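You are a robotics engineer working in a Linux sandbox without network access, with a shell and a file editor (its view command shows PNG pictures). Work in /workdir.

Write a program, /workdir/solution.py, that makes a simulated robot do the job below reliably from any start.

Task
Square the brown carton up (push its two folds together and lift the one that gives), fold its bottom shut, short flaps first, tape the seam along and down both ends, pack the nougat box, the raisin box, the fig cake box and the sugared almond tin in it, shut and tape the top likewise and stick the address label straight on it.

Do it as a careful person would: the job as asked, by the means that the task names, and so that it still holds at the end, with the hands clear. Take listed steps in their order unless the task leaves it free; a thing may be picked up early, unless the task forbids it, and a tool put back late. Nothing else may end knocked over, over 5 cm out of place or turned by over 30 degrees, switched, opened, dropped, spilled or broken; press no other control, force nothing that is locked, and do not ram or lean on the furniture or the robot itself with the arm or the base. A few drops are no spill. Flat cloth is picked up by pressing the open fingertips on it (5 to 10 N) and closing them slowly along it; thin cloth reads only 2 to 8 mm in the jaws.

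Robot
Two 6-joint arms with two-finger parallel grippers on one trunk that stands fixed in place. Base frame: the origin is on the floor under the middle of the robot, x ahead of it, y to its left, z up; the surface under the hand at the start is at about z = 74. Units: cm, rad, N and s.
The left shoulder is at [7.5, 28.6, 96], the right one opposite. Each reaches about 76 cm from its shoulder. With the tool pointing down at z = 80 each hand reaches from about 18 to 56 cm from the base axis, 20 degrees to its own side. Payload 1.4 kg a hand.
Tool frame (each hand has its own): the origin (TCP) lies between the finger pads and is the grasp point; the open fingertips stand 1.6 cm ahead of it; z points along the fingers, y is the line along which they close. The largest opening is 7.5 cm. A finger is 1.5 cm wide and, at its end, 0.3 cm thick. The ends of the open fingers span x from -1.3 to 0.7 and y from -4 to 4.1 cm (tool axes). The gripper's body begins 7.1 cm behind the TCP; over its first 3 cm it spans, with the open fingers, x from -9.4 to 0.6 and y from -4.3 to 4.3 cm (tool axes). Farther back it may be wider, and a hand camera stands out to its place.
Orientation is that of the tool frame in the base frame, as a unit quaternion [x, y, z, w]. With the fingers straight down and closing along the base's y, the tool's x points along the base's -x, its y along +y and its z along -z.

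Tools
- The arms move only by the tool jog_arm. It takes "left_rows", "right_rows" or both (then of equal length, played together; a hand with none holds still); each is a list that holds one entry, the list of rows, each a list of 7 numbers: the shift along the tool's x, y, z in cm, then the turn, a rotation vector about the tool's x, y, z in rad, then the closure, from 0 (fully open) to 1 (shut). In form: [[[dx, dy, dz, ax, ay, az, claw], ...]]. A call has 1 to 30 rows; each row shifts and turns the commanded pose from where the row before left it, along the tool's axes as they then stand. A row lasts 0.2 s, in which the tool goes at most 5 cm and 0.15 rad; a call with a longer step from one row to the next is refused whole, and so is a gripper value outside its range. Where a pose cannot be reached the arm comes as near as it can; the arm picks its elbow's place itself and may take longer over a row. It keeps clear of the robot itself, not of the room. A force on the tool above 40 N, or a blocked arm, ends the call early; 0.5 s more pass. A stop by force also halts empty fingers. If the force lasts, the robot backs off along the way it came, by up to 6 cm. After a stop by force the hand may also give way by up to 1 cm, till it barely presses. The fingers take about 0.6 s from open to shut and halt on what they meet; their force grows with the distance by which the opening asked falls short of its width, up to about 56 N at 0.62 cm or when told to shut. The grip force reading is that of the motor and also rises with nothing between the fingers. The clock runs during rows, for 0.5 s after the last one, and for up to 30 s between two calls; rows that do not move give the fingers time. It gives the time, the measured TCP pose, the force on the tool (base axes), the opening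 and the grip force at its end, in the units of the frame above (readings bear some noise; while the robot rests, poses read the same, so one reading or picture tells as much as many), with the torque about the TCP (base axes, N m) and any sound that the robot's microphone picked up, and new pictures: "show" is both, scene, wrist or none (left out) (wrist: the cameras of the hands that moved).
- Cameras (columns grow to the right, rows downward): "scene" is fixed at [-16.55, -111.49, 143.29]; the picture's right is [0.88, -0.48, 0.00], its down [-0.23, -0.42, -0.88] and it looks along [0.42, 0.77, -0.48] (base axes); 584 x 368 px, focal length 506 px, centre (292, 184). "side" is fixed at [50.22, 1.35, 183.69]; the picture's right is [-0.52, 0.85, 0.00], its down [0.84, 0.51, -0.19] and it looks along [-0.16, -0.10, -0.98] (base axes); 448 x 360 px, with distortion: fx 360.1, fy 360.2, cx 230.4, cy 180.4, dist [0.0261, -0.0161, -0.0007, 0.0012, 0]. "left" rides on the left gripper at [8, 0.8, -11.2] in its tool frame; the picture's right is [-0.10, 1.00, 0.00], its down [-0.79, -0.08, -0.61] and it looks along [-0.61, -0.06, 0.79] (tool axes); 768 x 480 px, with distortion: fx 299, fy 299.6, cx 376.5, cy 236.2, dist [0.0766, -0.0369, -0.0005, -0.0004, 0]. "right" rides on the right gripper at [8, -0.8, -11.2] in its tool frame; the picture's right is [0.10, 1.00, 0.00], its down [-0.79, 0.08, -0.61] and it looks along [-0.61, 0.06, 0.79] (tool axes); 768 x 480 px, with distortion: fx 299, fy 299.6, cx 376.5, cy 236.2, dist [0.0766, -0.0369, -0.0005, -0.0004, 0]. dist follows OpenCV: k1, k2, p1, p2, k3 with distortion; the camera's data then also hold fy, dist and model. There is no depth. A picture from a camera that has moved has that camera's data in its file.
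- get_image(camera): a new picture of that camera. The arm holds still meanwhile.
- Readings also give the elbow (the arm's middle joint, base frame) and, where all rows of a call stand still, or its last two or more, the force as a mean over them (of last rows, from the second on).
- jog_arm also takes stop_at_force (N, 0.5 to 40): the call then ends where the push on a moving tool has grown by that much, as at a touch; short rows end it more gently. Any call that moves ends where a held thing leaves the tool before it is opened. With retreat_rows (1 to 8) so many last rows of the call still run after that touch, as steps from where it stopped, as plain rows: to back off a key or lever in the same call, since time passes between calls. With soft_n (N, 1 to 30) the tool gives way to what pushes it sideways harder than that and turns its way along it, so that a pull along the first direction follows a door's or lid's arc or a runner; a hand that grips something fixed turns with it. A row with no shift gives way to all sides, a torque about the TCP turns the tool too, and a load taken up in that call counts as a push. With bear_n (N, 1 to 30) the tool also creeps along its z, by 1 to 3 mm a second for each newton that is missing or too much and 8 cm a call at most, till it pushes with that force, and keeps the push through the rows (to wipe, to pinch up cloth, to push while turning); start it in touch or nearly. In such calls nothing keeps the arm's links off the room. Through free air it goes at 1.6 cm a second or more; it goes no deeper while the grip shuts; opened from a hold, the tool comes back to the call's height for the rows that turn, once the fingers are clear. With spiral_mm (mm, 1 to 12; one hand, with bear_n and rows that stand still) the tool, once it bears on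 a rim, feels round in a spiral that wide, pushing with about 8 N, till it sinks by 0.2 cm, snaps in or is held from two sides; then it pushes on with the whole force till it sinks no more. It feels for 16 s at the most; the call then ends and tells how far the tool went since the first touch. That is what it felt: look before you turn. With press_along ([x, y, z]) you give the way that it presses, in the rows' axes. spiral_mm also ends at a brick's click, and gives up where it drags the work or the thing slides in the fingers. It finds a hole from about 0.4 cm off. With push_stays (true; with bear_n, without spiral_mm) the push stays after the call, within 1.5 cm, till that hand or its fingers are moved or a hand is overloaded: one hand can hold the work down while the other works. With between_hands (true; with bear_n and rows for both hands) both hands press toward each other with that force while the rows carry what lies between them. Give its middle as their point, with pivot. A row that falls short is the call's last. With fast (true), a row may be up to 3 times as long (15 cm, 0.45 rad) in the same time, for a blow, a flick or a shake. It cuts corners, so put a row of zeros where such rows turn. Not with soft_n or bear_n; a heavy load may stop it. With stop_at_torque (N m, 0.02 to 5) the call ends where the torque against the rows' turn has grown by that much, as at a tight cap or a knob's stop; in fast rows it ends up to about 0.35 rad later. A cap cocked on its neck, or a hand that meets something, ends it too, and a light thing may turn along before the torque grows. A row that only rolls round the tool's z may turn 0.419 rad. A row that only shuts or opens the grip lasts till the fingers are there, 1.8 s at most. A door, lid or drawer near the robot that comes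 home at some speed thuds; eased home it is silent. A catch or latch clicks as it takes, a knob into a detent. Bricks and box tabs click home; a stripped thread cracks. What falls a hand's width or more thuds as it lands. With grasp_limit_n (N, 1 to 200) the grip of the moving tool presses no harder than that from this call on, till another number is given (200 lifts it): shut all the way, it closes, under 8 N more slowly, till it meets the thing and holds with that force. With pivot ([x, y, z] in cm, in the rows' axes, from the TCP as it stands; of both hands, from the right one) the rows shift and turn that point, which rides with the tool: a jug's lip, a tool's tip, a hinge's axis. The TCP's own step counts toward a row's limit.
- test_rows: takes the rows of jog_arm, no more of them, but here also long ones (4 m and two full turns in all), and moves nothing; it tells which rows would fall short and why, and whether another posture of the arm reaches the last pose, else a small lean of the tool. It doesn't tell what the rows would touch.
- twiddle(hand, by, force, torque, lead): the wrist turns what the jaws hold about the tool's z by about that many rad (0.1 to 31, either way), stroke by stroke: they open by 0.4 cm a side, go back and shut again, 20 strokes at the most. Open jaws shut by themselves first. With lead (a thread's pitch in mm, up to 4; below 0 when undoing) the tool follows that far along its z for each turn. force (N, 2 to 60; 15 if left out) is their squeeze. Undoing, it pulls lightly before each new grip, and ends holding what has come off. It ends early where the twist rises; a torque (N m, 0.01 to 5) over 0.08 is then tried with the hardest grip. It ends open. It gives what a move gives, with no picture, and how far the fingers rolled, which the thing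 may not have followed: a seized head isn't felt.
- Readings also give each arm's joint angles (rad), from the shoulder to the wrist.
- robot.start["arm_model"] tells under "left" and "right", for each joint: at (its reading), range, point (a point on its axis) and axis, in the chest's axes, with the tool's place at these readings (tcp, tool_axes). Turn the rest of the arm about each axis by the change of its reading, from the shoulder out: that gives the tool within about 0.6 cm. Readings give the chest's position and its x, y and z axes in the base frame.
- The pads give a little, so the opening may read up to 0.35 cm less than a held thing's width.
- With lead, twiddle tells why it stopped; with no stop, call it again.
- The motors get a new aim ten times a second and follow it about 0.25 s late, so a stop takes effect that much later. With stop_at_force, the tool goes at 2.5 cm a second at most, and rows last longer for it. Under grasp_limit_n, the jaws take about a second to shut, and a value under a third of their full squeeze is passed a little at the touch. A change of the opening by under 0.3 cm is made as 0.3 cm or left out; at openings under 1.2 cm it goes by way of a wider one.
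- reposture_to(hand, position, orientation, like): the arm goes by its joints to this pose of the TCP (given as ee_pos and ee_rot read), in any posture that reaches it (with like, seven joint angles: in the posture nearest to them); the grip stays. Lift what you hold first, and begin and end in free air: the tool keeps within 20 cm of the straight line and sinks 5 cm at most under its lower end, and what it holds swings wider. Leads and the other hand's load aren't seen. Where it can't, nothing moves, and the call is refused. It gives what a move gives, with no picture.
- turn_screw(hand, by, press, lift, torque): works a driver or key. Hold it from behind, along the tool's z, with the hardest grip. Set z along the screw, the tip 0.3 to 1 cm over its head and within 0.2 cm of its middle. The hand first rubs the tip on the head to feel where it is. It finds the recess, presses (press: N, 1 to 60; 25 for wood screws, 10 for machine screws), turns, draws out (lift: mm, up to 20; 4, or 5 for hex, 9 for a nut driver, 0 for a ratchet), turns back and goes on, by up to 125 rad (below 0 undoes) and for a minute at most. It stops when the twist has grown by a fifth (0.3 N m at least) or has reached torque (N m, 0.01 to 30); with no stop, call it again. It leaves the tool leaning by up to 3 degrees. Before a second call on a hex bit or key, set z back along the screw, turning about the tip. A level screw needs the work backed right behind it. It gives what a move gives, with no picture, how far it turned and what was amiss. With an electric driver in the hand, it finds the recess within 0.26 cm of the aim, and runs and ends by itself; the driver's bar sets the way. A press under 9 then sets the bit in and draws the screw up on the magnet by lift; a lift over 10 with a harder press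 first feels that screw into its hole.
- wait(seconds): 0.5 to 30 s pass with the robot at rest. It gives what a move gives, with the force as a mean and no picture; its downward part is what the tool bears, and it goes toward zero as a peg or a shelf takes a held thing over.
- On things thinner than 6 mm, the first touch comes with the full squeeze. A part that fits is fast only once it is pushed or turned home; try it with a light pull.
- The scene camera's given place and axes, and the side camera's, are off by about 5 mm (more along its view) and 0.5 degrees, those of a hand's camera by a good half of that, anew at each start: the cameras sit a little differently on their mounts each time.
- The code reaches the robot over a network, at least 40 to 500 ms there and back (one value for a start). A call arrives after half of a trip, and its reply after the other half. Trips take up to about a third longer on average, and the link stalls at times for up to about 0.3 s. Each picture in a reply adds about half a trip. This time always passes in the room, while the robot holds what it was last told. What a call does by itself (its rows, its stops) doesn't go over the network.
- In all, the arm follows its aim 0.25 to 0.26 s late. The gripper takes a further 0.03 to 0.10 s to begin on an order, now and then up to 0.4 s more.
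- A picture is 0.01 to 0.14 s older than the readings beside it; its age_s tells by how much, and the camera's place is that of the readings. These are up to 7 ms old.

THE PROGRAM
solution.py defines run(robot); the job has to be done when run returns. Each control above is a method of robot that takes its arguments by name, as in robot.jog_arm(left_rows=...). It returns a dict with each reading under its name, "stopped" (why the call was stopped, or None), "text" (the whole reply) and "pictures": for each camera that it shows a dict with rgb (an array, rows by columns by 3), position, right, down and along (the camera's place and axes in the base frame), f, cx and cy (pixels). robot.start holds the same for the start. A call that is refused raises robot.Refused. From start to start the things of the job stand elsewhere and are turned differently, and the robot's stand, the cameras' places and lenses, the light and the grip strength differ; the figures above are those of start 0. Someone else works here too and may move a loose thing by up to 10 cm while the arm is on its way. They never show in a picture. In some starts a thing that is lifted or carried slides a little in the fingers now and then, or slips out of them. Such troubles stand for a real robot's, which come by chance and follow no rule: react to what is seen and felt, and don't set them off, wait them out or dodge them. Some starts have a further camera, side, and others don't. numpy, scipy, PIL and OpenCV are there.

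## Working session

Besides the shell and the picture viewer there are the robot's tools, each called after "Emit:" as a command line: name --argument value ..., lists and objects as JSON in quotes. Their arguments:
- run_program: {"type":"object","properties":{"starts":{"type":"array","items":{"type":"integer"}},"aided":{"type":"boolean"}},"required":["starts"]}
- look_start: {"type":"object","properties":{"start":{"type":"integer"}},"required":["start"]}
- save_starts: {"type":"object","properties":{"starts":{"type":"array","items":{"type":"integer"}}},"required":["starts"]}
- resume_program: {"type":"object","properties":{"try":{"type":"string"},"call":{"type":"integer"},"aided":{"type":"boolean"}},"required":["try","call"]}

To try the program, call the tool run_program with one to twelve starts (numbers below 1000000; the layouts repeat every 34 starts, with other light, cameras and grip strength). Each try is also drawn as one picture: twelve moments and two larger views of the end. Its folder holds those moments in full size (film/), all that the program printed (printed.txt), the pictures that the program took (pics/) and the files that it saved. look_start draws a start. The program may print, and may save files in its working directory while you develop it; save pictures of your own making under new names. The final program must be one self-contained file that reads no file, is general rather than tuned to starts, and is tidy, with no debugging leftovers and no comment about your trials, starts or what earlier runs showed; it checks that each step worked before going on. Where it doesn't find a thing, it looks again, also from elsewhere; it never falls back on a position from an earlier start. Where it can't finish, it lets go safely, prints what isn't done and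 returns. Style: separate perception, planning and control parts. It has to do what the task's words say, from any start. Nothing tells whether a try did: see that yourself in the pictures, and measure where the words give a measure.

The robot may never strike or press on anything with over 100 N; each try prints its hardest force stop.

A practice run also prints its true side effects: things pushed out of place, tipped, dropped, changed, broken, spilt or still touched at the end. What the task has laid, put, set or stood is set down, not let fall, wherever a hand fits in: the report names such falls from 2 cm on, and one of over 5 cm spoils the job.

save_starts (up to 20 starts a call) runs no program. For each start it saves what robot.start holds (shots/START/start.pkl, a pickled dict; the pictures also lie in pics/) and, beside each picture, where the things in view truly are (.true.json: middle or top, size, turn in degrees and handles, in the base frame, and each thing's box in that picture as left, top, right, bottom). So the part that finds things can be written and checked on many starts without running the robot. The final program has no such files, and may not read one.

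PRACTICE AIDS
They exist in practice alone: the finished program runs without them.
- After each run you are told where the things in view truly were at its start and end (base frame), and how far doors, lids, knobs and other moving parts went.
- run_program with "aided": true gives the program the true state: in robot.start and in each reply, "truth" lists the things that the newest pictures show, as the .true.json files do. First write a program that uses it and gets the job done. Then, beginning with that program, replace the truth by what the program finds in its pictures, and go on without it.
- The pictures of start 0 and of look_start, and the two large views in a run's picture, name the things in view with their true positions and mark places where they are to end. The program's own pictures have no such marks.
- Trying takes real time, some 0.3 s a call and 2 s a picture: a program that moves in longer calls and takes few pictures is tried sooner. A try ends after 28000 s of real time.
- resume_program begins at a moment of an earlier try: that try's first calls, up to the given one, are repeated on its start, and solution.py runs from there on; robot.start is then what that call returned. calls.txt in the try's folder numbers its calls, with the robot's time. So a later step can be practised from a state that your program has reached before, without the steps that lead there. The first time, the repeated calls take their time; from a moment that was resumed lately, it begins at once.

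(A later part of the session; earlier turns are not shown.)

```bash
cd /workdir && cat src/h_rig.py src/i_eyes.py
```

```text
# ======================================================================================================================
# Control: the arms and the cameras
# ======================================================================================================================
class Trouble(Exception):
    """A step has not gone as it should."""


def check(condition, trouble):
    if not condition:
        raise Trouble(trouble)


class Aim:
    """What an arm is asked for in one row: a reading, the joints' lead for its push, and the closure."""

    def __init__(self, pose, lead, claw):
        self.pose, self.lead, self.claw = pose, lead, claw
        self.command, self.drift, self.trim = pose, np.zeros(6), np.zeros(3)


class Arm:
    """One arm's readings, and the commands that bring its soft, rubbing joints where they are wanted."""
    unsure = False

    def __init__(self, hand):
        self.hand, self.aim, self.point = hand, None, TIP
        self.weight, self.weight_at, self.load = 0.0, TIP, np.zeros((0, 4))

    def read(self, reply):
        self.at = Pose(reply[self.hand + '_ee_pos'], Rotation.from_quat(reply[self.hand + '_ee_rot']).as_matrix())
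        self.force, self.gap = np.array(reply[self.hand + '_contact_force'], float), reply[self.hand + '_finger_gap']
        if self.aim is None:
            self.aim = Aim(self.at, np.zeros(6), float(np.clip(1 - self.gap / FULL_GAP, 0, 1)))

    def carry(self, weight=0.0, at=TIP, balls=np.zeros((0, 4))):
        self.weight, self.weight_at, self.load = weight, at, balls

    def forget(self):
        """The robot has set its command to about where the tool is."""
        self.aim, self.unsure = Aim(self.at, np.zeros(6), self.aim.claw), True

    def rebase(self):
        """In free air: takes the robot's command to be the one that holds the tool where it is."""
        lead = self.aim.command.shifted(-self.aim.trim) @ self.aim.pose.inv()
        self.aim.pose, self.aim.command, self.aim.trim = self.at, lead @ self.at, np.zeros(3)

    @property
    def error(self):
        """From the fingertips, or the point that works, to where it should be."""
        return self.aim.pose @ self.point - self.at @ self.point

    def command(self, aims):
        """Works out each aim's command, which leads the joints by their friction, the load and the push."""
        last, q_last = self.aim, solve_arm(self.hand, self.aim.pose)[0]
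        for aim_ in aims:
            q = solve_arm(self.hand, aim_.pose)[0]
            aim_.drift = np.clip(last.drift + (q - q_last) / 0.004, -1, 1)
            aim_.trim = last.trim * math.exp(-norm(aim_.pose.p - last.pose.p) / 15)
            friction = vec(0.004, 0.006 + 0.0002 * norm((aim_.pose.p - ARM_BASE[self.hand])[:2]), 0.009, 0.007, 0.008, 0.006)
            lead = friction * aim_.drift + aim_.lead + strain(self.hand, Push(aim_.pose, Z * self.weight, self.weight_at))
            led = tool_pose(self.hand, q + lead) @ tool_pose(self.hand, q).inv() @ aim_.pose
            aim_.command = within_reach(self.hand, led.shifted(aim_.trim))
            last, q_last = aim_, q
        return aims


class Rig:
    """Both arms and the cameras. Poses are the true ones; the world knows how they read."""

    def __init__(self, robot, world):
        self.robot, self.world, self.heard = robot, world, ''
        self.arms = {hand: Arm(hand) for hand in HANDS}
        self.take(robot.start)
        pictures = robot.start['pictures']
        self.fixed_cameras = [name for name in pictures if name not in HANDS]
        self.mounts = {hand: View(hand, pictures[hand]).pose.inv() @ self.arms[hand].at for hand in HANDS}

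    def take(self, reply):
        if 'left_ee_pos' in reply:
            for arm in self.arms.values():
                arm.read(reply)
        self.heard += str(reply.get('heard') or '')
        return reply

    def call(self, name, **arguments):
        try:
            return self.take(getattr(self.robot, name)(**arguments))
        except self.robot.Refused as refusal:
            raise Trouble(f'the robot refused a call ({refusal})') from None

    def wait(self, seconds):
        self.call('wait', seconds=seconds)

    def view(self, name, picture=None):
        """A new picture of that camera, or a given one, made ready for fitting."""
        view = View(name, picture or self.call('get_image', camera=name)['pictures'][name])
        view.arms = [block for hand in HANDS for block in arm_blocks(hand, self.at(hand), self.arms[hand].gap)]
        if name in HANDS:
            view.tool = view.pose @ self.mounts[name]
            seen_from = view.tool @ self.at(name).inv()
            view.arms = [block.moved(seen_from) for block in view.arms]
        self.world.balance(view)
        return view

    def at(self, hand):
        return self.world.tool(hand, self.arms[hand].at)

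    def goal(self, hand):
        return self.world.tool(hand, self.arms[hand].aim.pose)

    def gap(self, hand):
        return self.arms[hand].gap

    def move(self, left=None, right=None, speed=8.0, rest=1, **options):
        """Follows waypoints: each a pose or push, a closure, or a pair of both. Then rests for some rows."""
        ways = {hand: way if isinstance(way, list) else [way] for hand, way in zip(HANDS, (left, right)) if way is not None}
        tracks = {hand: [self.arms[hand].aim] for hand in ways}
        for i in range(max(map(len, ways.values()))):
            ends = {hand: self.next_aim(hand, tracks[hand][-1], way[i] if i < len(way) else ()) for hand, way in ways.items()}
            count = math.ceil(max(self.rows_between(tracks[hand][-1], end, speed) for hand, end in ends.items()))
            for hand, end in ends.items():
                start = tracks[hand][-1]
                tracks[hand] += [Aim(start.pose.toward(end.pose, t), start.lead + (end.lead - start.lead) * t, end.claw)
                                 for t in np.linspace(0, 1, count + 1)[1:]]
        self.play({hand: track[1:] for hand, track in tracks.items()}, rest, options)

    def both(self, stances, **how):
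        self.move([stance['left'] for stance in stances], [stance['right'] for stance in stances], **how)

    def next_aim(self, hand, last, waypoint):
        pose, lead, claw = last.pose, last.lead, last.claw
        for part in waypoint if isinstance(waypoint, tuple) else (waypoint,):
            if isinstance(part, Pose):
                pose, lead = self.world.reading(hand, part), strain(hand, part)
            else:
                claw = float(part)
        return Aim(pose, lead, claw)

    @staticmethod
    def rows_between(start, end, speed):
        distance, angle = start.pose.gap(end.pose)
        return max(1, 5 * distance / speed - 1e-6, angle / 0.1, abs(end.lead - start.lead).max() / 0.02)

    def play(self, tracks, rest, options):
        """Sends the aims as rows, both hands' together, in calls of 30 at most."""
        tracks = {hand: self.arms[hand].command(track + [copy.copy(track[-1]) for _ in range(rest)]) for hand, track in tracks.items()}
        steps, last = [], {hand: self.arms[hand].aim for hand in tracks}
        for aims in (dict(zip(tracks, row)) for row in zip(*tracks.values())):
            count = math.ceil(max(1, *(np.max(last[hand].command.gap(aims[hand].command) / vec(4.9, 0.148)) for hand in aims)))
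            for t in np.linspace(0, 1, count + 1)[1:]:
                steps.append({hand: copy.copy(aims[hand]) for hand in aims})
                for hand in aims:
                    steps[-1][hand].command = last[hand].command.toward(aims[hand].command, t)
            last = aims
        for part in np.array_split(steps, math.ceil(len(steps) / 30)):
            self.jog(part, options)

    def jog(self, steps, options):
        rows = {}
        for hand in steps[0]:
            aims = [self.arms[hand].aim] + [step[hand] for step in steps]
            changes = [(a.command.inv() @ b.command, b.claw) for a, b in zip(aims, aims[1:])]
            rows[hand + '_rows'] = [[[*map(float, d.p), *map(float, rotvec(d.R)), claw] for d, claw in changes]]
        reply = self.call('jog_arm', **rows, **options)
        for hand, aim_ in steps[-1].items():
            self.arms[hand].aim = aim_
        short = {hand: norm(self.arms[hand].error) for hand in steps[0] if hand + ' hand out of reach' in reply['text']}
        for hand in HANDS if reply['stopped'] else short:
            self.arms[hand].forget()
        check(not reply['stopped'], reply['stopped'])
        check(max(short.values(), default=0) < 2.5, 'a hand fell short of its goal')

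    def grip(self, force, *hands):
        """Shuts the jaws."""
        self.move(**dict.fromkeys(hands, 1), rest=6, grasp_limit_n=force)

    def settle(self, *hands, within=0.15, tries=2):
        """In free air: trims the commands till the tools stand at their goals; after overshooting, by less."""
        before = dict.fromkeys(hands, np.zeros(3))
        for _ in range(tries):
            errors = {hand: self.arms[hand].error for hand in hands if within < norm(self.arms[hand].error) < 2.2}
            for hand, error in errors.items():
                gain = 1 if before[hand] @ error >= 0 else norm(before[hand]) / (norm(before[hand]) + norm(error))
                self.arms[hand].aim.trim = self.arms[hand].aim.trim + gain * error
            before.update(errors)
            if errors:
                self.move(**dict.fromkeys(errors, ()))

    def reach(self, speed=6.0, **ways):
        """Moves through free air and settles."""
        self.move(**ways, speed=speed)
        self.settle(*ways)

    def track(self, tries=3, within=0.5, speed=6.0, **goals):
        """In touch: goes to the goals and leans the commands on till the tools are there; gives the error left."""
        for _ in range(tries):
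            self.move(**goals, speed=speed)
            error = max(norm(self.arms[hand].error) for hand in goals)
            for hand in goals:
                self.arms[hand].aim.trim = self.arms[hand].aim.trim + 0.8 * self.arms[hand].error
            if error < within:
                break
        return error

    def relax(self, *hands):
        """Takes back what tracking has added to the commands."""
        for hand in hands:
            self.arms[hand].aim.trim = np.zeros(3)

    def lift(self, height, *hands):
        """Stops pushing, where the tools have got to, and raises them."""
        self.relax(*hands)
        self.move(**{hand: [self.at(hand).shifted(Z * z) for z in (0.4, height)] for hand in hands})

    def room(self, hand, gap=None, save=()):
        """The arm's room, with its jaws that far open, among the things, save the named ones, and beside the other arm."""
        balls = lambda arm, opening=None: np.r_[hand_balls(arm.gap if opening is None or arm.weight else opening), arm.load]
        idle = Room(self.world, other(hand), balls(self.arms[other(hand)]))
        centres, radii = idle.balls(solve_arm(other(hand), self.arms[other(hand)].at)[0])
        return Room(self.world, hand, balls(self.arms[hand], gap), self.world.blocks(*save), (centres[0], radii))

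    def apart(self, hand, goal):
        """The room between the arms if this one went to the goal."""
        reads = {side: self.world.reading(hand, goal) if side == hand else self.arms[side].at for side in HANDS}
        return arms_apart(*(solve_arm(side, read)[0] for side, read in reads.items()))[0]

    def travel(self, hand, goal, claw=None, save=()):
        """Goes to the goal by a way that keeps clear of everything."""
        arm = self.arms[hand]
        if arm.unsure:
            arm.rebase()
        claw = arm.aim.claw if claw is None else claw
        room = self.room(hand, FULL_GAP * (1 - claw), save)
        read = self.world.reading(hand, goal)
        start, (end, stretch) = solve_arm(hand, arm.aim.pose)[0], solve_arm(hand, read)
        check(min(stretch, *(end - JOINT_LOW), *(JOINT_HIGH - end)) > 0, f'the {hand} hand cannot reach its place')
        path = next(filter(None, (room.route(start, end, spare) for spare in (5, 3, 1.5, 0.6))), None)
        check(path, f'there is no way for the {hand} hand')
        self.play({hand: [Aim(pose, np.zeros(6), claw) for pose in room.paced(path)]}, 1, {})
        if arm.unsure or 2 < norm(arm.error) < 5:
            arm.rebase()
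            arm.unsure = False
            self.move(**{hand: goal})

    def feel(self, hand, way, reach):
        """Creeps along a line till something holds the tool back, and gives the pose on the line at which it does."""
        arm, start, idle = self.arms[hand], self.goal(hand), self.arms[hand].force
        for gone in np.arange(0.25, reach, 0.25):
            if arm.error @ way < 0.36:
                arm.aim.trim = arm.aim.trim + 0.7 * (arm.error - way * (arm.error @ way))
            self.move(**{hand: start.shifted(way * gone)}, speed=2.5)
            if arm.error @ way > 0.6 or (idle - arm.force) @ way > 3.5:
                return self.goal(hand).shifted(-way * (arm.error @ way))
        raise Trouble(f'the {hand} hand felt nothing')

    def skim(self, hand, way, reach, hover):
        """Touches the table, then creeps along just over it; gives the pose at which an edge stops it, or None."""
        arm = self.arms[hand]
        self.settle(hand)
        idle, gone = arm.force, 0.0
        start = self.feel(hand, -Z, 3.0).shifted(Z * hover)
        self.move(**{hand: [start.shifted(Z * 0.8), start.shifted(Z * 0.15)]}, speed=4)
        for _ in range(math.ceil(reach / 0.3) + 6):
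            load, error = arm.force - idle, start.shifted(way * gone) @ TIP - self.at(hand) @ TIP
            if load[2] > 4 and error[2] > 0.12:
                arm.aim.trim = arm.aim.trim + Z * 0.3
            elif gone > 0.5 and (error @ way > 0.7 or -load @ way > 3.5):
                return start.shifted(way * (gone - error @ way))
            else:
                arm.aim.trim = arm.aim.trim + Z * 0.7 * (error[2] if gone else error[2] + 0.1)
                gone += 0.3
            if gone > reach:
                break
            self.move(**{hand: start.shifted(way * gone)}, speed=2.5)
        return None


def look_pose(hand, x, y, z, yaw, tilt, roll):
    """A pose of the left hand from which it looks over the table, or the like one of the right hand."""
    side = 1 if hand == 'left' else -1
    return tip_at((x, side * (y + 4) - 4, z), down(side * yaw, tilt) @ rot(Z, side * roll))


class Eyes:
    """Takes pictures, from the places that it takes, and brings the world up to date with them."""
    REST = (28, 30, 101, -15, 18, 0)
    ROUNDS = ([(36, 28, 97, 0, 8, 0), (38, 24, 95, -20, 20, 70), (47, 14, 95, -22, 42, 0), (40, 18, 96, -10, 15, -70), REST],
              [(46, 36, 99, 5, 30, 0), (44, 8, 99, -25, 25, -40), (32, 14, 97, -20, 2, 30), REST])

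    def __init__(self, rig, world):
        self.rig, self.world = rig, world

    def rest(self, *hands):
        for hand in hands:
            if not self.resting(hand):
                self.rig.travel(hand, look_pose(hand, *self.REST))

    def resting(self, hand):
        return norm(self.rig.goal(hand).p - look_pose(hand, *self.REST).p) < 2

    def views(self, *hands):
        return [self.rig.view(name) for name in (*hands, *self.rig.fixed_cameras)]

    def see(self, name, *hands, guesses=()):
        """Looks at a thing with these hands' cameras and the fixed ones; gives the views, or None if it does not show."""
        views = self.views(*hands)
        return views if self.world.update(views, name, guesses) else None

    def seek(self, name, guesses=()):
        """Looks for a thing from one place after another, with the hands that are empty."""
        hands = [hand for hand in HANDS if not self.rig.arms[hand].weight]
        for look in (self.REST, *self.ROUNDS[0][:-1], *self.ROUNDS[1][:-1]):
            for hand in hands:
                with contextlib.suppress(Trouble):
                    self.rig.travel(hand, look_pose(hand, *look[:2], max(look[2], 101), *look[3:]), 0)
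            if self.see(name, *hands, guesses=guesses):
                return
        raise Trouble(f'the {name} is not to be seen')

    def survey(self):
        """Finds all the things, and on the way learns how far the hands are from their readings."""
        rig, world = self.rig, self.world
        first = [rig.view(name, picture) for name, picture in rig.robot.start['pictures'].items()]
        for name in ('carton', 'table', 'poster'):
            world.find(first, name)
        for looks in self.ROUNDS:
            views = {hand: [] for hand in HANDS}
            for look in looks:
                for hand in HANDS[::-1]:
                    rig.travel(hand, look_pose(hand, *look), 0)
                    views[hand].append(rig.view(hand))
                if world.shapes:
                    world.learn(world.fit([views[hand][-1] for hand in HANDS], list(world.shapes)))
            fixed = self.views()
            for name in (name for name in LOOKS if name not in world.shapes):
                world.find(views['left' if name in ('table', 'feeder', *GOODS) else 'right'] + fixed, name)
            if len(world.shapes) == len(LOOKS):
                world.floor = TABLE
                return
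        raise Trouble('not found: ' + ', '.join(name for name in LOOKS if name not in world.shapes))
```

```bash
cd /workdir && cat src/a_geometry.py src/c_shapes.py src/e_world.py
```

```text
"""Squares a flat carton up, folds and tapes its bottom, packs four goods in it, shuts and tapes it and labels it."""
import contextlib
import copy
import itertools
import math
from functools import partial

import cv2
import numpy as np
from scipy import ndimage, optimize, spatial
from scipy.spatial.transform import Rotation

# ======================================================================================================================
# Geometry (cm; degrees, save for joint angles and rotation vectors)
# ======================================================================================================================
X, Y, Z = np.eye(3)
TABLE = 74.0
HANDS = ('left', 'right')


def vec(*a):
    return np.array(a, float)


def norm(v):
    return np.linalg.norm(v, axis=-1)


def unit(v):
    v = np.asarray(v, float)
    return v / np.maximum(norm(v), 1e-9)[..., None]


def cos_sin(degrees):
    return math.cos(math.radians(degrees)), math.sin(math.radians(degrees))


def from_rotvec(v):
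    return cv2.Rodrigues(np.array(v, float))[0]


def rotvec(R):
    return Rotation.from_matrix(R).as_rotvec()


def rot(axis, degrees):
    return from_rotvec(axis * math.radians(degrees))


def wrap(degrees, period=360.0):
    return (degrees + period / 2) % period - period / 2


def heading(v):
    return math.degrees(math.atan2(v[1], v[0]))


def ramp(v, low, high):
    return np.clip((v - low) / (high - low), 0, 1)


def aim(z, x_hint):
    """Orientation with the given z axis and its x axis as near to the hint as can be."""
    z = unit(z)
    x = unit(x_hint - z * (x_hint @ z))
    return np.column_stack([x, np.cross(z, x), z])


def down(yaw=0.0, tilt=0.0):
    """Tool facing yaw with the fingers down, then swung forward by tilt."""
    return rot(Z, yaw) @ rot(Y, -tilt) @ np.diag([-1.0, 1.0, -1.0])


class Pose:
    """A rigid transform."""

    def __init__(self, p=(0, 0, 0), R=None):
        self.p = np.array(p, float)
        self.R = np.eye(3) if R is None else R

    def __matmul__(self, other):
        if isinstance(other, Pose):
            return Pose(self.R @ other.p + self.p, self.R @ other.R)
        return np.asarray(other, float) @ self.R.T + self.p

    @property
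    def yaw(self):
        return heading(self.R[:, 0])

    def inv(self):
        return Pose(-self.R.T @ self.p, self.R.T)

    def shifted(self, d):
        return Pose(self.p + d, self.R)

    def ahead(self, distance):
        return self.shifted(self.R[:, 2] * distance)

    def spun(self, degrees):
        """Turned about its own z axis."""
        return Pose(self.p, self.R @ rot(Z, degrees))

    def nudged(self, v):
        """Shifted by v[:3] and turned about its origin by the rotation vector v[3:], both in the outer axes."""
        return Pose(self.p + v[:3], from_rotvec(v[3:]) @ self.R)

    def toward(self, other, t):
        return Pose(self.p + (other.p - self.p) * t, self.R @ from_rotvec(rotvec(self.R.T @ other.R) * t))

    def gap(self, other):
        """Distance (cm) and angle (rad) to another pose."""
        return norm(other.p - self.p), norm(rotvec(self.R.T @ other.R))


def on_table(x, y, yaw=0.0):
    return Pose((x, y, TABLE), rot(Z, yaw))


def unit_prism(sides):
    """Face normals and offsets of a box or drum that spans -1 to 1, and its edges: their ends and their two faces."""
    turn = np.arange(sides) * 2 * math.pi / sides
    reach = math.sqrt(2) if sides == 4 else 1.0
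    corners = reach * np.c_[np.cos(turn - math.pi / sides), np.sin(turn - math.pi / sides), 0 * turn]
    normals = np.r_[np.c_[np.cos(turn), np.sin(turn), 0 * turn], [Z, -Z]]
    ends, faces = [], []
    for i, (a, b) in enumerate(zip(corners, np.roll(corners, -1, 0))):
        ends += [(a + Z, b + Z), (a - Z, b - Z), (b - Z, b + Z)]
        faces += [(i, sides), (i, sides + 1), (i, (i + 1) % sides)]
    return normals, np.r_[np.full(sides, reach * math.cos(math.pi / sides)), 1, 1], np.array(ends), np.array(faces)


BOX, DRUM = unit_prism(4), unit_prism(16)


class Block:
    """A box or an upright drum, with the name of its colour if it is to be looked for."""

    def __init__(self, pose, size, paint=None, form=BOX):
        self.pose, self.half, self.paint, self.form = pose, np.array(size, float) / 2, paint, form

    def moved(self, by):
        return Block(by @ self.pose, 2 * self.half, self.paint, self.form)

    def local(self, points):
        return (points - self.pose.p) @ self.pose.R

    def distance(self, points):
        d = abs(self.local(points)) - self.half
        return norm(np.maximum(d, 0)) + np.minimum(d.max(-1), 0)

    def entry(self, eye, points):
        """Where the rays from the eye through the points enter it, as a share of the way to them; inf if they miss."""
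        normals, offsets = self.form[:2]
        start = self.local(eye) / self.half
        closing = (self.local(points) / self.half - start) @ normals.T
        share = (offsets - normals @ start) / np.where(abs(closing) < 1e-9, 1e-9, closing)
        enter, leave = np.where(closing < -1e-9, share, 0).max(1), np.where(closing < -1e-9, np.inf, share).min(1)
        return np.where(enter < leave, enter, np.inf)


# ======================================================================================================================
# The things' shapes
# ======================================================================================================================
LENGTH, WIDTH, HEIGHT, FLAP, BOARD = 22.0, 15.0, 9.6, 7.5, 0.35
HINGE_DROP = 0.4
TIN = 'sugared almond tin'
GOODS = {'nougat box': ((13.0, 5.2, 2.4), 'red'), 'fig cake box': ((8.0, 5.0, 3.0), 'green'),
         'raisin box': ((8.5, 5.0, 3.6), 'purple'), TIN: ((5.2, 5.2, 5.8), 'tin')}
LABEL, FEEDER_HEIGHT = (11.4, 7.6), 7.5
BOTTOM_UP, TOP_UP = 17.15, 9.95
LONG_WALL, SHORT_WALL = (WIDTH + BOARD) / 2, (LENGTH + BOARD) / 2
GUN_ROLLER, HANDLE_Y, HANDLE_WIDTH = Pose((10.1, -5.7, 2.9)), 3.05, 2.2


def rim(blocks):
    """Points along the blocks' edges."""
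    t = np.linspace(0, 1, 6)[:, None, None]
    return np.vstack([b.pose @ ((b.form[2][:, 0] * t + b.form[2][:, 1] * (1 - t)) * b.half).reshape(-1, 3) for b in blocks])


def carton_blocks(middle, shear=0.0, upper=(0, 0, 0, 0), lower=(0, 0, 0, 0)):
    """Walls and flaps about the carton's middle (x along it); flaps at +x, +y, -x and -y, their angles inward."""
    c, s = cos_sin(shear)
    blocks = []
    for i in range(4):
        long = i % 2
        spine = Pose(vec(-s, c, 0) * WIDTH / 2, rot(Z, 90)) if long else Pose(X * LENGTH / 2, rot(Z, shear))
        wall = middle.spun(180 * (i // 2)) @ spine @ Pose(X * BOARD / 2)
        span, height = (LENGTH, HEIGHT) if long else (WIDTH, HEIGHT - 2 * HINGE_DROP)
        blocks.append(Block(wall, (BOARD, span, height), 'brown'))
        for side, angles in ((1, upper), (-1, lower)):
            hinge = wall @ Pose(Z * side * height / 2, rot(Y, -side * angles[i]))
            blocks.append(Block(hinge @ Pose(Z * side * FLAP / 2), (BOARD, span - (0 if long else 1.0), FLAP), 'brown'))
    return blocks


def lying_carton(place, shear=88.0):
    """The carton on a long wall, x along its folds; the place is the middle of the flat one."""
    c, s = cos_sin(shear)
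    return carton_blocks(place @ Pose((0, (WIDTH - WIDTH * s) / 2, BOARD + WIDTH * c / 2), np.array([Z, X, Y])), shear)


def standing_carton(hinge, place, shear, *flaps):
    """The carton with its upper flaps' hinges at that height: on its open top flaps, or on its shut bottom."""
    return carton_blocks(place @ Pose(Z * (hinge - HEIGHT / 2)), shear, flaps, [90 * (hinge == TOP_UP)] * 4)


def toppled_carton(place):
    """The carton on a short wall, with its shut bottom toward +x."""
    return carton_blocks(place @ Pose(Z * (SHORT_WALL + BOARD / 2), rot(Y, -90)), lower=[90] * 4)


def goods_blocks(name, foot):
    size, paint = GOODS[name]
    return [Block(foot @ Pose(Z * size[2] / 2), size, paint, DRUM if paint == 'tin' else BOX)]


def label_blocks(height, foot):
    return [Block(foot @ Pose(Z * height), (*LABEL, 0.02), 'white')]


def feeder_blocks(foot):
    """The feeder with its label, from the table under the label's middle; the label comes out along -x."""
    return [*label_blocks(FEEDER_HEIGHT, foot), Block(foot @ Pose((2.95, 0, 3.8)), (10.9, 11.7, 7.1), 'dark')]


def gun_blocks(foot):
    """The tape gun, from the table under its reel: x from the handle to the roller, y to the blade's side."""
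    reel, roller = foot @ Pose(Z * GUN_ROLLER.p[2]), foot @ GUN_ROLLER
    return [Block(reel, (10.4, 10.4, 4.8), 'reel', DRUM), Block(reel @ Pose(Z * 2.5), (7.15, 7.15, 0.3), 'red', DRUM),
            Block(roller @ Pose((-22.4, HANDLE_Y, 0)), (12.8, 1.95, 2.75), 'red'), Block(roller @ Pose((-0.6, 0.8, 0)), (3.6, 4.2, 5.4))]


def table_blocks(corner):
    """The table's top from its near left corner on, with covers on its far and right sides, which are not looked for."""
    return [Block(corner @ Pose((22, -52, -0.2)), (44, 104, 0.4), 'wood'),
            Block(corner @ Pose((44, -52, -0.2)), (2, 106, 0.9)), Block(corner @ Pose((22, -104, -0.2)), (46, 2, 0.9))]


def poster_blocks(foot):
    """The instruction board, from the middle of its lower edge."""
    return [Block(foot @ Pose(R=rot(Y, -60.8)) @ Pose((15.1, 0, -0.1)), (30.2, 42.3, 0.3), 'paper')]


# ======================================================================================================================
# Perception: where the things are, and how far the hands and cameras are from their readings
# ======================================================================================================================
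class Belief:
    """Named groups of numbers with their means and their joint covariance."""

    def __init__(self):
        self.mean, self.cov, self.slots = np.zeros(0), np.zeros((0, 0)), {}

    def __getitem__(self, name):
        return self.mean[self.slots[name]]

    def set(self, name, mean, spread):
        """Forgets what was known of the group and begins anew."""
        if name not in self.slots or len(self.slots[name]) != len(mean):
            self.slots[name] = np.arange(len(mean)) + len(self.mean)
            self.mean, self.cov = np.pad(self.mean, (0, len(mean))), np.pad(self.cov, (0, len(mean)))
        at = self.slots[name]
        self.mean[at], self.cov[at], self.cov[:, at] = mean, 0, 0
        self.loosen(name, spread)

    def loosen(self, name, spread):
        self.cov[self.slots[name], self.slots[name]] += np.square(spread)

    def spread(self, name):
        return np.sqrt(np.diag(self.cov)[self.slots[name]])

    def rows(self, name, slope=None):
        """The rows that give the group, or a linear function of it, from all the numbers."""
        rows = np.eye(len(self.mean))[self.slots[name]]
        return rows if slope is None else slope @ rows

    def revise(self, rows, before, change, after):
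        """A function of the numbers (plus noise) had the covariance before; it has now shifted and has that after."""
        gain = np.linalg.solve(before, rows @ self.cov).T
        self.mean, self.cov = self.mean + gain @ change, self.cov + gain @ (after - before) @ gain.T


def hand_slope(hand, read):
    """Shift and turn of the tool for a unit of each flaw: six joints' zeros, the arm's foot shifted and tilted."""
    axes, origins, _ = joint_axes(hand, solve_arm(hand, read)[0])
    axes, origins = np.r_[axes, [X, Y]], np.r_[origins, origins[:1], origins[:1]]
    return np.r_[np.c_[np.cross(axes, read.p - origins).T, np.eye(3)], np.c_[axes.T, np.zeros((3, 3))]]


class World:
    """The things on the table, each a shape with some unknown numbers (x, y and yaw first), and the robot's flaws."""
    WOBBLE = vec(0.2, 0.2, 0.2, 0.007, 0.007, 0.007)
    SLIDE = vec(0.5, 0.08, 0.5, 0.012, 0.06, 0.012)

    def __init__(self):
        self.belief, self.shapes, self.held, self.casts = Belief(), {}, {}, {}
        self.floor = TABLE + FEEDER_HEIGHT + 1
        for name in ('scene', 'side'):
            self.belief.set(name, np.zeros(6), [0.6] * 3 + [0.009] * 3)
        for hand, side in zip(HANDS, (1, -1)):
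            self.belief.set(hand + ' camera', np.zeros(6), [0.25] * 3 + [0.005] * 3)
            self.belief.set(hand, np.zeros(11), (0.015, 0.015, 0.015, 0.05, 0.04, 0.05, 0.012, 0.012, 1.3, 1.3, 1.3))
            for x, y, tilt in ((35, 25, 0), (45, 0, 30)):
                rows = self.belief.rows(hand, hand_slope(hand, Pose((x, y * side, 85), down(-20 * side, tilt)))[:3])
                before, noise = rows @ self.belief.cov @ rows.T, 0.7 ** 2 * np.eye(3)
                self.belief.revise(rows, before, np.zeros(3), before @ np.linalg.solve(before + noise, noise))

    def tool(self, hand, read):
        """Where the tool is when it reads so."""
        return read.nudged(hand_slope(hand, read) @ self.belief[hand])

    def reading(self, hand, pose):
        """What the tool reads when it is there."""
        read = pose
        for _ in range(2):
            read = pose.nudged(-hand_slope(hand, read) @ self.belief[hand])
        return read

    def camera(self, view):
        """The camera's pose, the rows that give its shift and turn from the flaws, and its spread beyond that."""
        if view.name not in HANDS:
            return view.pose.nudged(self.belief[view.name]), self.belief.rows(view.name), self.WOBBLE / 8
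        hand, tool = view.name, self.tool(view.name, view.tool)
        pose = tool @ (view.tool.inv() @ view.pose).nudged(self.belief[hand + ' camera'])
        carry = np.eye(6)
        carry[:3, 3:] = np.cross(np.eye(3), pose.p - tool.p).T
        rows = self.belief.rows(hand, carry @ hand_slope(hand, view.tool))
        return pose, rows + self.belief.rows(hand + ' camera', np.kron(np.eye(2), tool.R)), self.WOBBLE

    def put(self, name, shape, numbers, spread):
        self.shapes[name] = shape
        self.held.pop(name, None)
        self.belief.set(name, numbers, spread)

    def expect(self, name, place=None, spread=0.6, shape=None, rest=None):
        """The thing has come to about that place, or may have shifted; it may have another shape and further numbers."""
        place = place or self.place(name)
        rest = self.rest(name) if rest is None else rest
        turn = 1.0 if name == TIN else 3 * spread
        self.put(name, shape or self.shapes[name], (*place.p[:2], place.yaw, *rest), (spread, spread, turn, *np.full(len(rest), 3.0)))

    def bent(self, flaps, spread=10.0):
        """The standing carton's flaps (number: angle) have been bent."""
        for flap, angle in flaps.items():
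            at = self.belief.slots['carton'][4 + flap]
            self.belief.mean[at], self.belief.cov[at, at] = angle, self.belief.cov[at, at] + spread ** 2

    def guess(self, name):
        """The arguments of expect that bring the thing back, loosely, to what is now believed of it."""
        return self.place(name), 1.5, self.shapes[name], self.rest(name).copy()

    def take(self, name, hand, grip):
        """The thing rides on a tool, whose pose from it is the grip; its numbers are now how it has slid, in tool axes."""
        self.held[name] = hand, grip
        self.belief.set(name, np.zeros(6), self.SLIDE / 2)

    def remove(self, name):
        self.shapes.pop(name, None)
        self.held.pop(name, None)

    def place(self, name, numbers=None):
        """The thing's pose on the table or, if it is held, from the tool."""
        numbers = self.belief[name] if numbers is None else numbers
        return Pose().nudged(numbers) @ self.held[name][1].inv() if name in self.held else on_table(*numbers[:3])

    def swing(self, name):
        """How far a thing has turned in the jaws, if it is held."""
        return math.degrees(norm(self.belief[name][3:])) if name in self.held else 0.0

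    def rest(self, name, numbers=None):
        """The thing's numbers beyond its place: for the carton its shear and, if it stands, its flaps' angles."""
        return (self.belief[name] if numbers is None else numbers)[6 if name in self.held else 3:]

    def blocks_of(self, name, numbers=None):
        return self.shapes[name](self.place(name, numbers), *self.rest(name, numbers))

    def blocks(self, *save):
        """The blocks of all that stands on the table, save the named things."""
        return [block for name in self.shapes if name not in (*save, *self.held, 'table') for block in self.blocks_of(name)]

    def balance(self, view):
        """Takes the camera's colour cast from what the view shows of the table."""
        cast = self.casts.get(view.name, np.zeros(3))
        points = np.stack(np.meshgrid(np.arange(30, 70, 1.5), np.arange(-60, 42, 1.5), TABLE), -1).reshape(-1, 3)
        uv = view.project(points, self.camera(view)[0])
        tints = pick(view.tint, uv[view.inside(uv) & ~view.hidden(uv, 999)]) - TABLE_TINT
        for width in (0.2, 0.08):
            bare = (abs((tints - cast)[:, :2].sum(1)) < width) & (tints[:, 2] > -0.5)
            if bare.sum() > 150:
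                cast = np.median(tints[bare], 0)
        view.cast = self.casts[view.name] = cast

    def fit(self, views, names):
        """Fits the named things and the cameras to the views; gives the fit, which learn() takes over."""
        poses, camera_rows, wobbles = zip(*map(self.camera, views))
        cuts = np.cumsum([len(self.belief[name]) for name in names] + [6] * len(views))
        rows = np.vstack([self.belief.rows(name) for name in names] + list(camera_rows))
        mean = np.concatenate([self.belief[name] for name in names] + [np.zeros(6 * len(views))])
        cov = rows @ self.belief.cov @ rows.T + np.diag(np.concatenate([np.full(cuts[len(names) - 1], 0.002), *wobbles]) ** 2)
        rest = [Block(b.pose, 2 * b.half, None, b.form) for b in self.blocks(*names)]
        mounts = {v.name: (i, poses[i].inv() @ self.tool(v.name, v.tool)) for i, v in enumerate(views) if v.name in HANDS}
        built = {}

        def scene(numbers):
            groups = np.split(numbers, cuts[:-1])
            cameras, blocks = [p.nudged(v) for p, v in zip(poses, groups[len(names):])], []
            for name, group in zip(names, groups):
                key = (name, *group)
                if key not in built:
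                    built[key] = self.blocks_of(name, group)
                if name in self.held:
                    i, mount = mounts[self.held[name][0]]
                    blocks += [block.moved(cameras[i] @ mount) for block in built[key]]
                else:
                    blocks += built[key]
            return blocks + rest, cameras

        fit = Fit(views, scene, mean, cov)
        fit.owners = np.array([name for name in names for _ in self.blocks_of(name)])
        fit.numbers = dict(zip(names, np.split(fit.mean, cuts)))
        fit.revision = rows, cov, fit.mean - mean, fit.cov
        return fit

    def learn(self, fit):
        self.belief.revise(*fit.revision)

    def spare(self, points):
        """How far the points lie within the table's near and left edges."""
        return ((self.place('table').inv() @ points)[..., :2] * (1, -1)).min(-1)

    def places(self, name):
        """The places, a centimetre apart, where the thing may be."""
        grid = np.stack(np.meshgrid(np.arange(14.0, 92), np.arange(-85.0, 70), TABLE + 1), -1).reshape(-1, 3)
        if name == 'table':
            return grid[(grid[:, 0] < 45) & (grid[:, 1] > 20), :2]
        if 'table' in self.shapes:
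            grid = grid[self.spare(grid) > 0]
        for block in self.blocks(name):
            grid = grid[block.distance(grid) > 1]
        return grid[:, :2]

    def search(self, views, name, likeness, yaws):
        """The places (x, y, yaw) all over the table at which the colours best suit the likeness."""
        return search(views, [self.camera(view)[0] for view in views], likeness(on_table(0, 0)), self.places(name), yaws)

    def elsewhere(self, views, name, guesses):
        """Rounds of guesses that differ from these in their place: the same, wherever the colours suit, and all round."""
        shifted = lambda shift: [(place.shifted(shift), 2.0, shape, rest) for place, _, shape, rest in guesses]
        yield shifted(0)
        for place, _, shape, rest in {guess[2]: guess for guess in guesses if name in LOOKS}.values():
            likeness, yaws = (partial(hull, shape, rest), place.yaw + np.arange(-60, 61, 10)) if name == 'carton' else LOOKS[name][1:3]
            yield [(on_table(*numbers), 2.0, shape, rest) for numbers in self.search(views, name, likeness, yaws)]
        for reach, count in ((4.5, 5), (9, 9)):
            yield from (shifted(reach * vec(*cos_sin(way), 0)) for way in np.arange(count) * 360 / count)

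    def update(self, views, name, guesses=()):
        """Fits a thing as expected, or as in one of the guesses (arguments of expect), and elsewhere if it does not
        show well so; what the hands that look hold is fitted with it. Gives the fit if the thing shows."""
        held = [thing for thing, (hand, _) in self.held.items() if hand in [view.name for view in views]]
        for thing in held:
            self.belief.loosen(thing, self.SLIDE)
        before, tries = (self.belief, self.shapes[name]), []
        rounds = itertools.chain([guesses or [None]], self.elsewhere(views, name, guesses or [self.guess(name)]))
        for later, batch in enumerate(rounds):
            for guess in batch:
                self.belief, self.shapes[name] = copy.deepcopy(before[0]), before[1]
                if guess:
                    self.expect(name, *guess)
                if later:
                    self.belief.loosen(name, np.r_[0, 0, 0, np.full(len(self.rest(name)), 6)])
                fit = self.fit(views, [name, *held])
                amount, share = fit.support(name)
                tries.append((amount * share * (1 if later else 1.15), share, fit, self.belief, self.shapes[name]))
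            _, share, fit, self.belief, self.shapes[name] = max(tries, key=lambda tried: tried[0])
            if share > (0.6 if later < 2 else 0.5):
                break
        if not fit.shows(name):
            self.belief, self.shapes[name] = before
            return None
        self.learn(fit)
        for thing in held:
            if not fit.shows(thing):
                self.refit_held(views, thing, fit.support(thing)[0])
        return fit

    def refit_held(self, views, name, amount):
        """Tries whether more of a held thing shows if it has swung far round in the jaws."""
        before, tries = self.belief, []
        for swing in (-0.9, -0.6, -0.3, 0.3, 0.6, 0.9):
            self.belief = copy.deepcopy(before)
            self.belief.set(name, np.r_[Z * 0.5, Y * swing], 1.5 * self.SLIDE)
            tries.append((self.fit(views, [name]), self.belief))
        fit, self.belief = max(tries, key=lambda tried: np.prod(tried[0].support(name)))
        if fit.shows(name) and fit.support(name)[0] > 1.3 * amount:
            self.learn(fit)
        else:
            self.belief = before

    def colour(self, views, paint, points):
        """The share of the points, over the views that show them, that have the colour; None if too few show."""
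        shares = []
        for view in views:
            pose = self.camera(view)[0]
            uv = view.project(points, pose)
            distance = norm(points - pose.p)
            clear = np.min([block.entry(pose.p, points) for block in self.blocks()], 0) > 1 - 0.6 / distance
            shares += list(pick(view.paint(paint), uv)[view.inside(uv) & ~view.hidden(uv, distance) & clear])
        return float(np.mean(shares)) if len(shares) > len(points) / 5 else None

    def find(self, views, name):
        """Looks for a thing all over the table; True if it is there."""
        shape, likeness, yaws, twins = LOOKS[name]
        spread = (1.5, 1.5, 1.0 if len(yaws) == 1 else 6.0)
        tries = []
        for numbers in self.search(views, name, likeness, yaws):
            for twin in twins:
                self.put(name, shape, numbers + (0, 0, twin), spread)
                tries.append((self.fit(views, [name]), numbers + (0, 0, twin)))
        tries = [(fit, numbers) for fit, numbers in tries if fit.shows(name)]
        self.shapes.pop(name, None)
        if tries:
            fit, numbers = max(tries, key=lambda tried: tried[0].score * tried[0].support(name)[1])
            self.put(name, shape, numbers, spread)
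            self.learn(fit)
        return bool(tries)


def hull(shape, rest, foot):
    """The box round the carton in one of its shapes."""
    points = rim(shape(Pose(), *rest))
    return [Block(foot @ Pose((points.min(0) + points.max(0)) / 2), np.ptp(points, axis=0), 'brown')]


def tin_likeness(foot):
    size = GOODS[TIN][0]
    return [Block(foot @ Pose(Z * size[2] / 2), size, 'gold', DRUM)]


# For each thing: its shape, the likeness that is searched for, the yaws to try, and turns that leave the likeness alike.
LOOKS = {
    'carton': (lying_carton, partial(hull, lying_carton, ()), range(-90, 90, 6), (0, 180)),
    'table': (table_blocks, table_blocks, [0], [0]),
    'gun': (gun_blocks, gun_blocks, range(-180, 180, 10), [0]),
    'poster': (poster_blocks, poster_blocks, range(-24, 25, 6), [0]),
    'feeder': (feeder_blocks, feeder_blocks, range(-60, 61, 12), [0]),
    **{name: (partial(goods_blocks, name), partial(goods_blocks, name), range(-90, 90, 12), [0]) for name in GOODS},
    TIN: (partial(goods_blocks, TIN), tin_likeness, [0], [0]),
}
```

```bash
cd /workdir && cat tools/pins.py tools/sub.py; cat dev/x_job.py; cat tools/build.py; cat src/f_room.py | head -60
```

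```text
exec(open('/workdir/tools/vis.py').read())
np.set_printoptions(precision=2)
for a in sys.argv[1:]:
    d=rundir(*a.split('_')); L=[r for r in log_of(d) if r['name']=='jog_arm']
    groups=[]
    for r in L:
        if not r['where'].startswith('crack'): continue
        st=true_state(truth_of(r))
        if not st: continue
        M=st[0]; sh=st[1]; F=on_table(*M.p[:2],heading(M.R[:,2]))@Pose((0,-(7.5-7.5*cos_sin(sh)[1]),0))
        p={h:F.inv()@(tool_of(r,h).nudged(hand_slope(h,tool_of(r,h))@r['flaws'][h])@Squaring.LOWER_TIP) for h in HANDS}
        hs=''.join(h[0] for h in HANDS if h+'_rows' in r['args'])
        if hs=='lr': groups.append([])
        if groups: groups[-1].append((r,F,sh,p,hs))
    for g in groups:
        left=[x for x in g[1:] if x[4]=='l' and x[0]['call']<min([y[0]['call'] for y in g if y[4]=='r']+[1e9])]
        if len(left)<3: continue
        k=max(range(len(left)-1),key=lambda i:left[i][0]['left_contact_force'][2]-0.01*i)
        F0=g[0][1]; t=left[k]; pin=left[-1]
        print('%s #%d table z%.2f F%.0f x%.1f| skim'%(a,t[0]['call'],t[3]['left'][2],t[0]['left_contact_force'][2],t[3]['left'][0]),' '.join('%.2f'%(x[3]['left'][2]-t[3]['left'][2]) for x in left[k+1:-1]),'x%.2f dyaw %.1f'%(left[-2][3]['left'][0],(F0.inv()@left[-2][1]).yaw))
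        print('     pin x%.2f dz%.2f F%s dyaw %.1f'%(pin[3]['left'][0],pin[3]['left'][2]-t[3]['left'][2],np.round(pin[0]['left_contact_force']),(F0.inv()@pin[1]).yaw),end=' ')
        for r,F,sh,p,hs in [x for x in g if x[4]=='r'][-4:]:
            m=pin[1].inv()@F; print('| sh%.0f d(%.1f %.1f %.0f) Lz%.2f'%(sh,*m.p[:2],m.yaw,p['left'][2]-t[3]['left'][2]),end=' ')
        print()
def sub(path, *pairs):
    path='/workdir/'+path; s=open(path).read()
    for a,b in pairs:
        assert s.count(a)==1,(path,a,s.count(a)); s=s.replace(a,b)
    open(path,'w').write(s)
def cut(path,a,b,new):
    """replace from the start of a up to (not including) b; b None: to the end"""
    path='/workdir/'+path; s=open(path).read(); assert s.count(a)==1,(a,s.count(a)); i=s.index(a); j=len(s) if b is None else s.index(b,i+1)
    open(path,'w').write(s[:i]+new+s[j:])
STOP = None
REPLAN = 0
PATIENCE = 1
TROUBLES = [0]
_back_off = Skill.back_off
def _dback(self):
    TROUBLES[0] += 1
    say('RETRY after', str(sys.exc_info()[1]))
    if TROUBLES[0] > PATIENCE: raise SystemError('out of patience')
    return _back_off(self)
Skill.back_off = _dback
def run(robot):
    job = Job(robot); _truths(robot.start)
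    since = restore(job)
    if since and int(since) > 0:
        S = job.taping.schedule
        for p in [*vars(S).values(), *S.seal.values(), *S.tuck.values()]:
            if isinstance(p, Plan):
                for k, (usual, _) in p.FREE.items(): vars(p).setdefault(k, usual)
    if since and REPLAN:
        S = job.taping.schedule
        for hinge, x, sequel in ((BOTTOM_UP, 45, Toppling.starting), (TOP_UP, 47, Labelling))[(int(since) > 8) + (int(since) > 22):]:
            S.seal[hinge] = Sealing(on_table(x, -12, 0), hinge=hinge, sequel=sequel); tune(job.world, [S.seal[hinge]], vec(5, 6, 10))
        if int(since) <= 12:
            S.topple = Toppling(on_table(51, -4, 0), start=S.seal[BOTTOM_UP].pushed.place @ Pose(X)); tune(job.world, [S.topple], vec(5, 6, 10))
            S.right = Righting(on_table(44, -4, 10), start=S.topple.place); tune(job.world, [S.right], vec(5, 6, 10))
    try:
        for i, (words, action) in enumerate(job.steps()):
            if since and i < int(since): continue
            if i == STOP: break
            mark(job, str(i)); say('>>', words)
            action()
        else:
            print('Done.')
    except Exception as e:
        say('END', i, words, repr(e)[:200], ' '.join('%s:%d' % (f.name, f.lineno) for f in traceback.extract_tb(e.__traceback__)[-5:]), loud=True)
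    mark(job, 'end' if i != STOP else str(i))
#!/usr/bin/env python3
# build.py final | dev/x.py [run:mark | run_start:mark ...] [NAME=value ...]  -> solution.py
import sys,pickle,base64,zlib,glob
src=''.join(open(f).read() for f in sorted(glob.glob('/workdir/src/[a-z]_*.py')))
if sys.argv[1]!='final':
    res,extra=[],''
    for a in sys.argv[2:]:
        if '=' in a: extra+=a+'\n'; continue
        r,m=a.split(':'); r=(r.split('_')+['*'])[:2]
        d=glob.glob('/workdir/runs/%03d_start%s'%(int(r[0]),r[1]))[0]
        s=pickle.load(open(d+'/states.pkl','rb'))[m]
        L=[x for x in pickle.load(open(d+'/log.pkl','rb')) if x['call']<=s['call'] and 'left_ee_pos' in x]
        if 'key' not in s: s['key']=(L[-1]['time'],L[-1]['left_ee_pos'],L[-1]['right_ee_pos'])
        res.append(s); print('resume',d.split('/')[-1],s['call'])
    src+=open('/workdir/dev/dbg.py').read()+'\nRESUME = %r\n'%base64.b64encode(zlib.compress(pickle.dumps(res))).decode()+open(sys.argv[1]).read()+extra
compile(src,'solution.py','exec'); open('/workdir/solution.py','w').write(src); print(len(src.splitlines()),'lines')


# ======================================================================================================================
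# Planning: room to move
# ======================================================================================================================
TRUNK = Block(Pose((-3, 0, 60)), (36, 82, 54))


def other(hand):
    return HANDS[hand == 'left']


def tip_at(point, R, own=TIP):
    """The tool pose with that orientation which has the fingertips, or another point of its own, at the point."""
    return Pose(np.asarray(point, float) - R @ own, R)


class Push(Pose):
    """A tool pose at which the tool is to exert a force (base axes) at a point of its own."""

    def __init__(self, pose, force=(0, 0, 0), own=TIP):
        super().__init__(pose.p, pose.R)
        self.force, self.own = np.array(force, float), np.array(own, float)


def strain(hand, pose):
    """How far the soft joints must be led past the pose for its push, short of where the arm would count as blocked."""
    if not isinstance(pose, Push):
        return np.zeros(6)
    axes, origins, _ = joint_axes(hand, solve_arm(hand, pose)[0])
    levers = np.cross(axes, pose @ pose.own - origins)
    lead = levers @ pose.force / JOINT_STIFFNESS
    return lead * min(1.0, 9.8 / max(norm(lead @ levers), 1e-6))


def arms_apart(left, right):
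    """The room that the robot's own guard sees between its arms, for pairs of postures."""
    own = np.array([(-0.4, 0, -1, 1.0), (-3.6, 0, -5.6, 2.6), (-3.5, 0, -10.5, 4.6)])
    (a, r), (b, _) = arm_balls('left', left, own), arm_balls('right', right, own)
    r = r + (0, 0, 0, 0.5, 0.7, 0.8, 0, 0, 0)
    return (norm(a[:, :, None] - b[:, None]) - r[:, None] - r).min((1, 2))


def distances(blocks, points):
    """From the points to each block, along a new last axis."""
    R, p, half = (np.array(column) for column in zip(*((b.pose.R, b.pose.p, b.half) for b in blocks)))
    drum = np.array([b.form is DRUM for b in blocks])
    local = (points @ np.hstack(R)).reshape(*points.shape[:-1], -1, 3) - np.einsum('ki,kij->kj', p, R)
    d = abs(local) - half
    d[..., drum, :2] = (norm(local[..., drum, :2]) - half[drum, 0])[..., None] * (1, 0) - (0, 99)
    return norm(np.maximum(d, 0)) + np.minimum(d.max(-1), 0)


class Room:
    """The room of an arm, and of the balls that ride on its tool; postures are joint angles as they read."""

    def __init__(self, world, hand, own, blocks=(), balls=None):
        flaws = world.belief[hand]
        self.hand, self.own, self.blocks, self.others = hand, own, list(blocks), balls
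        self.zeros, self.floor = flaws[:6], world.floor
```

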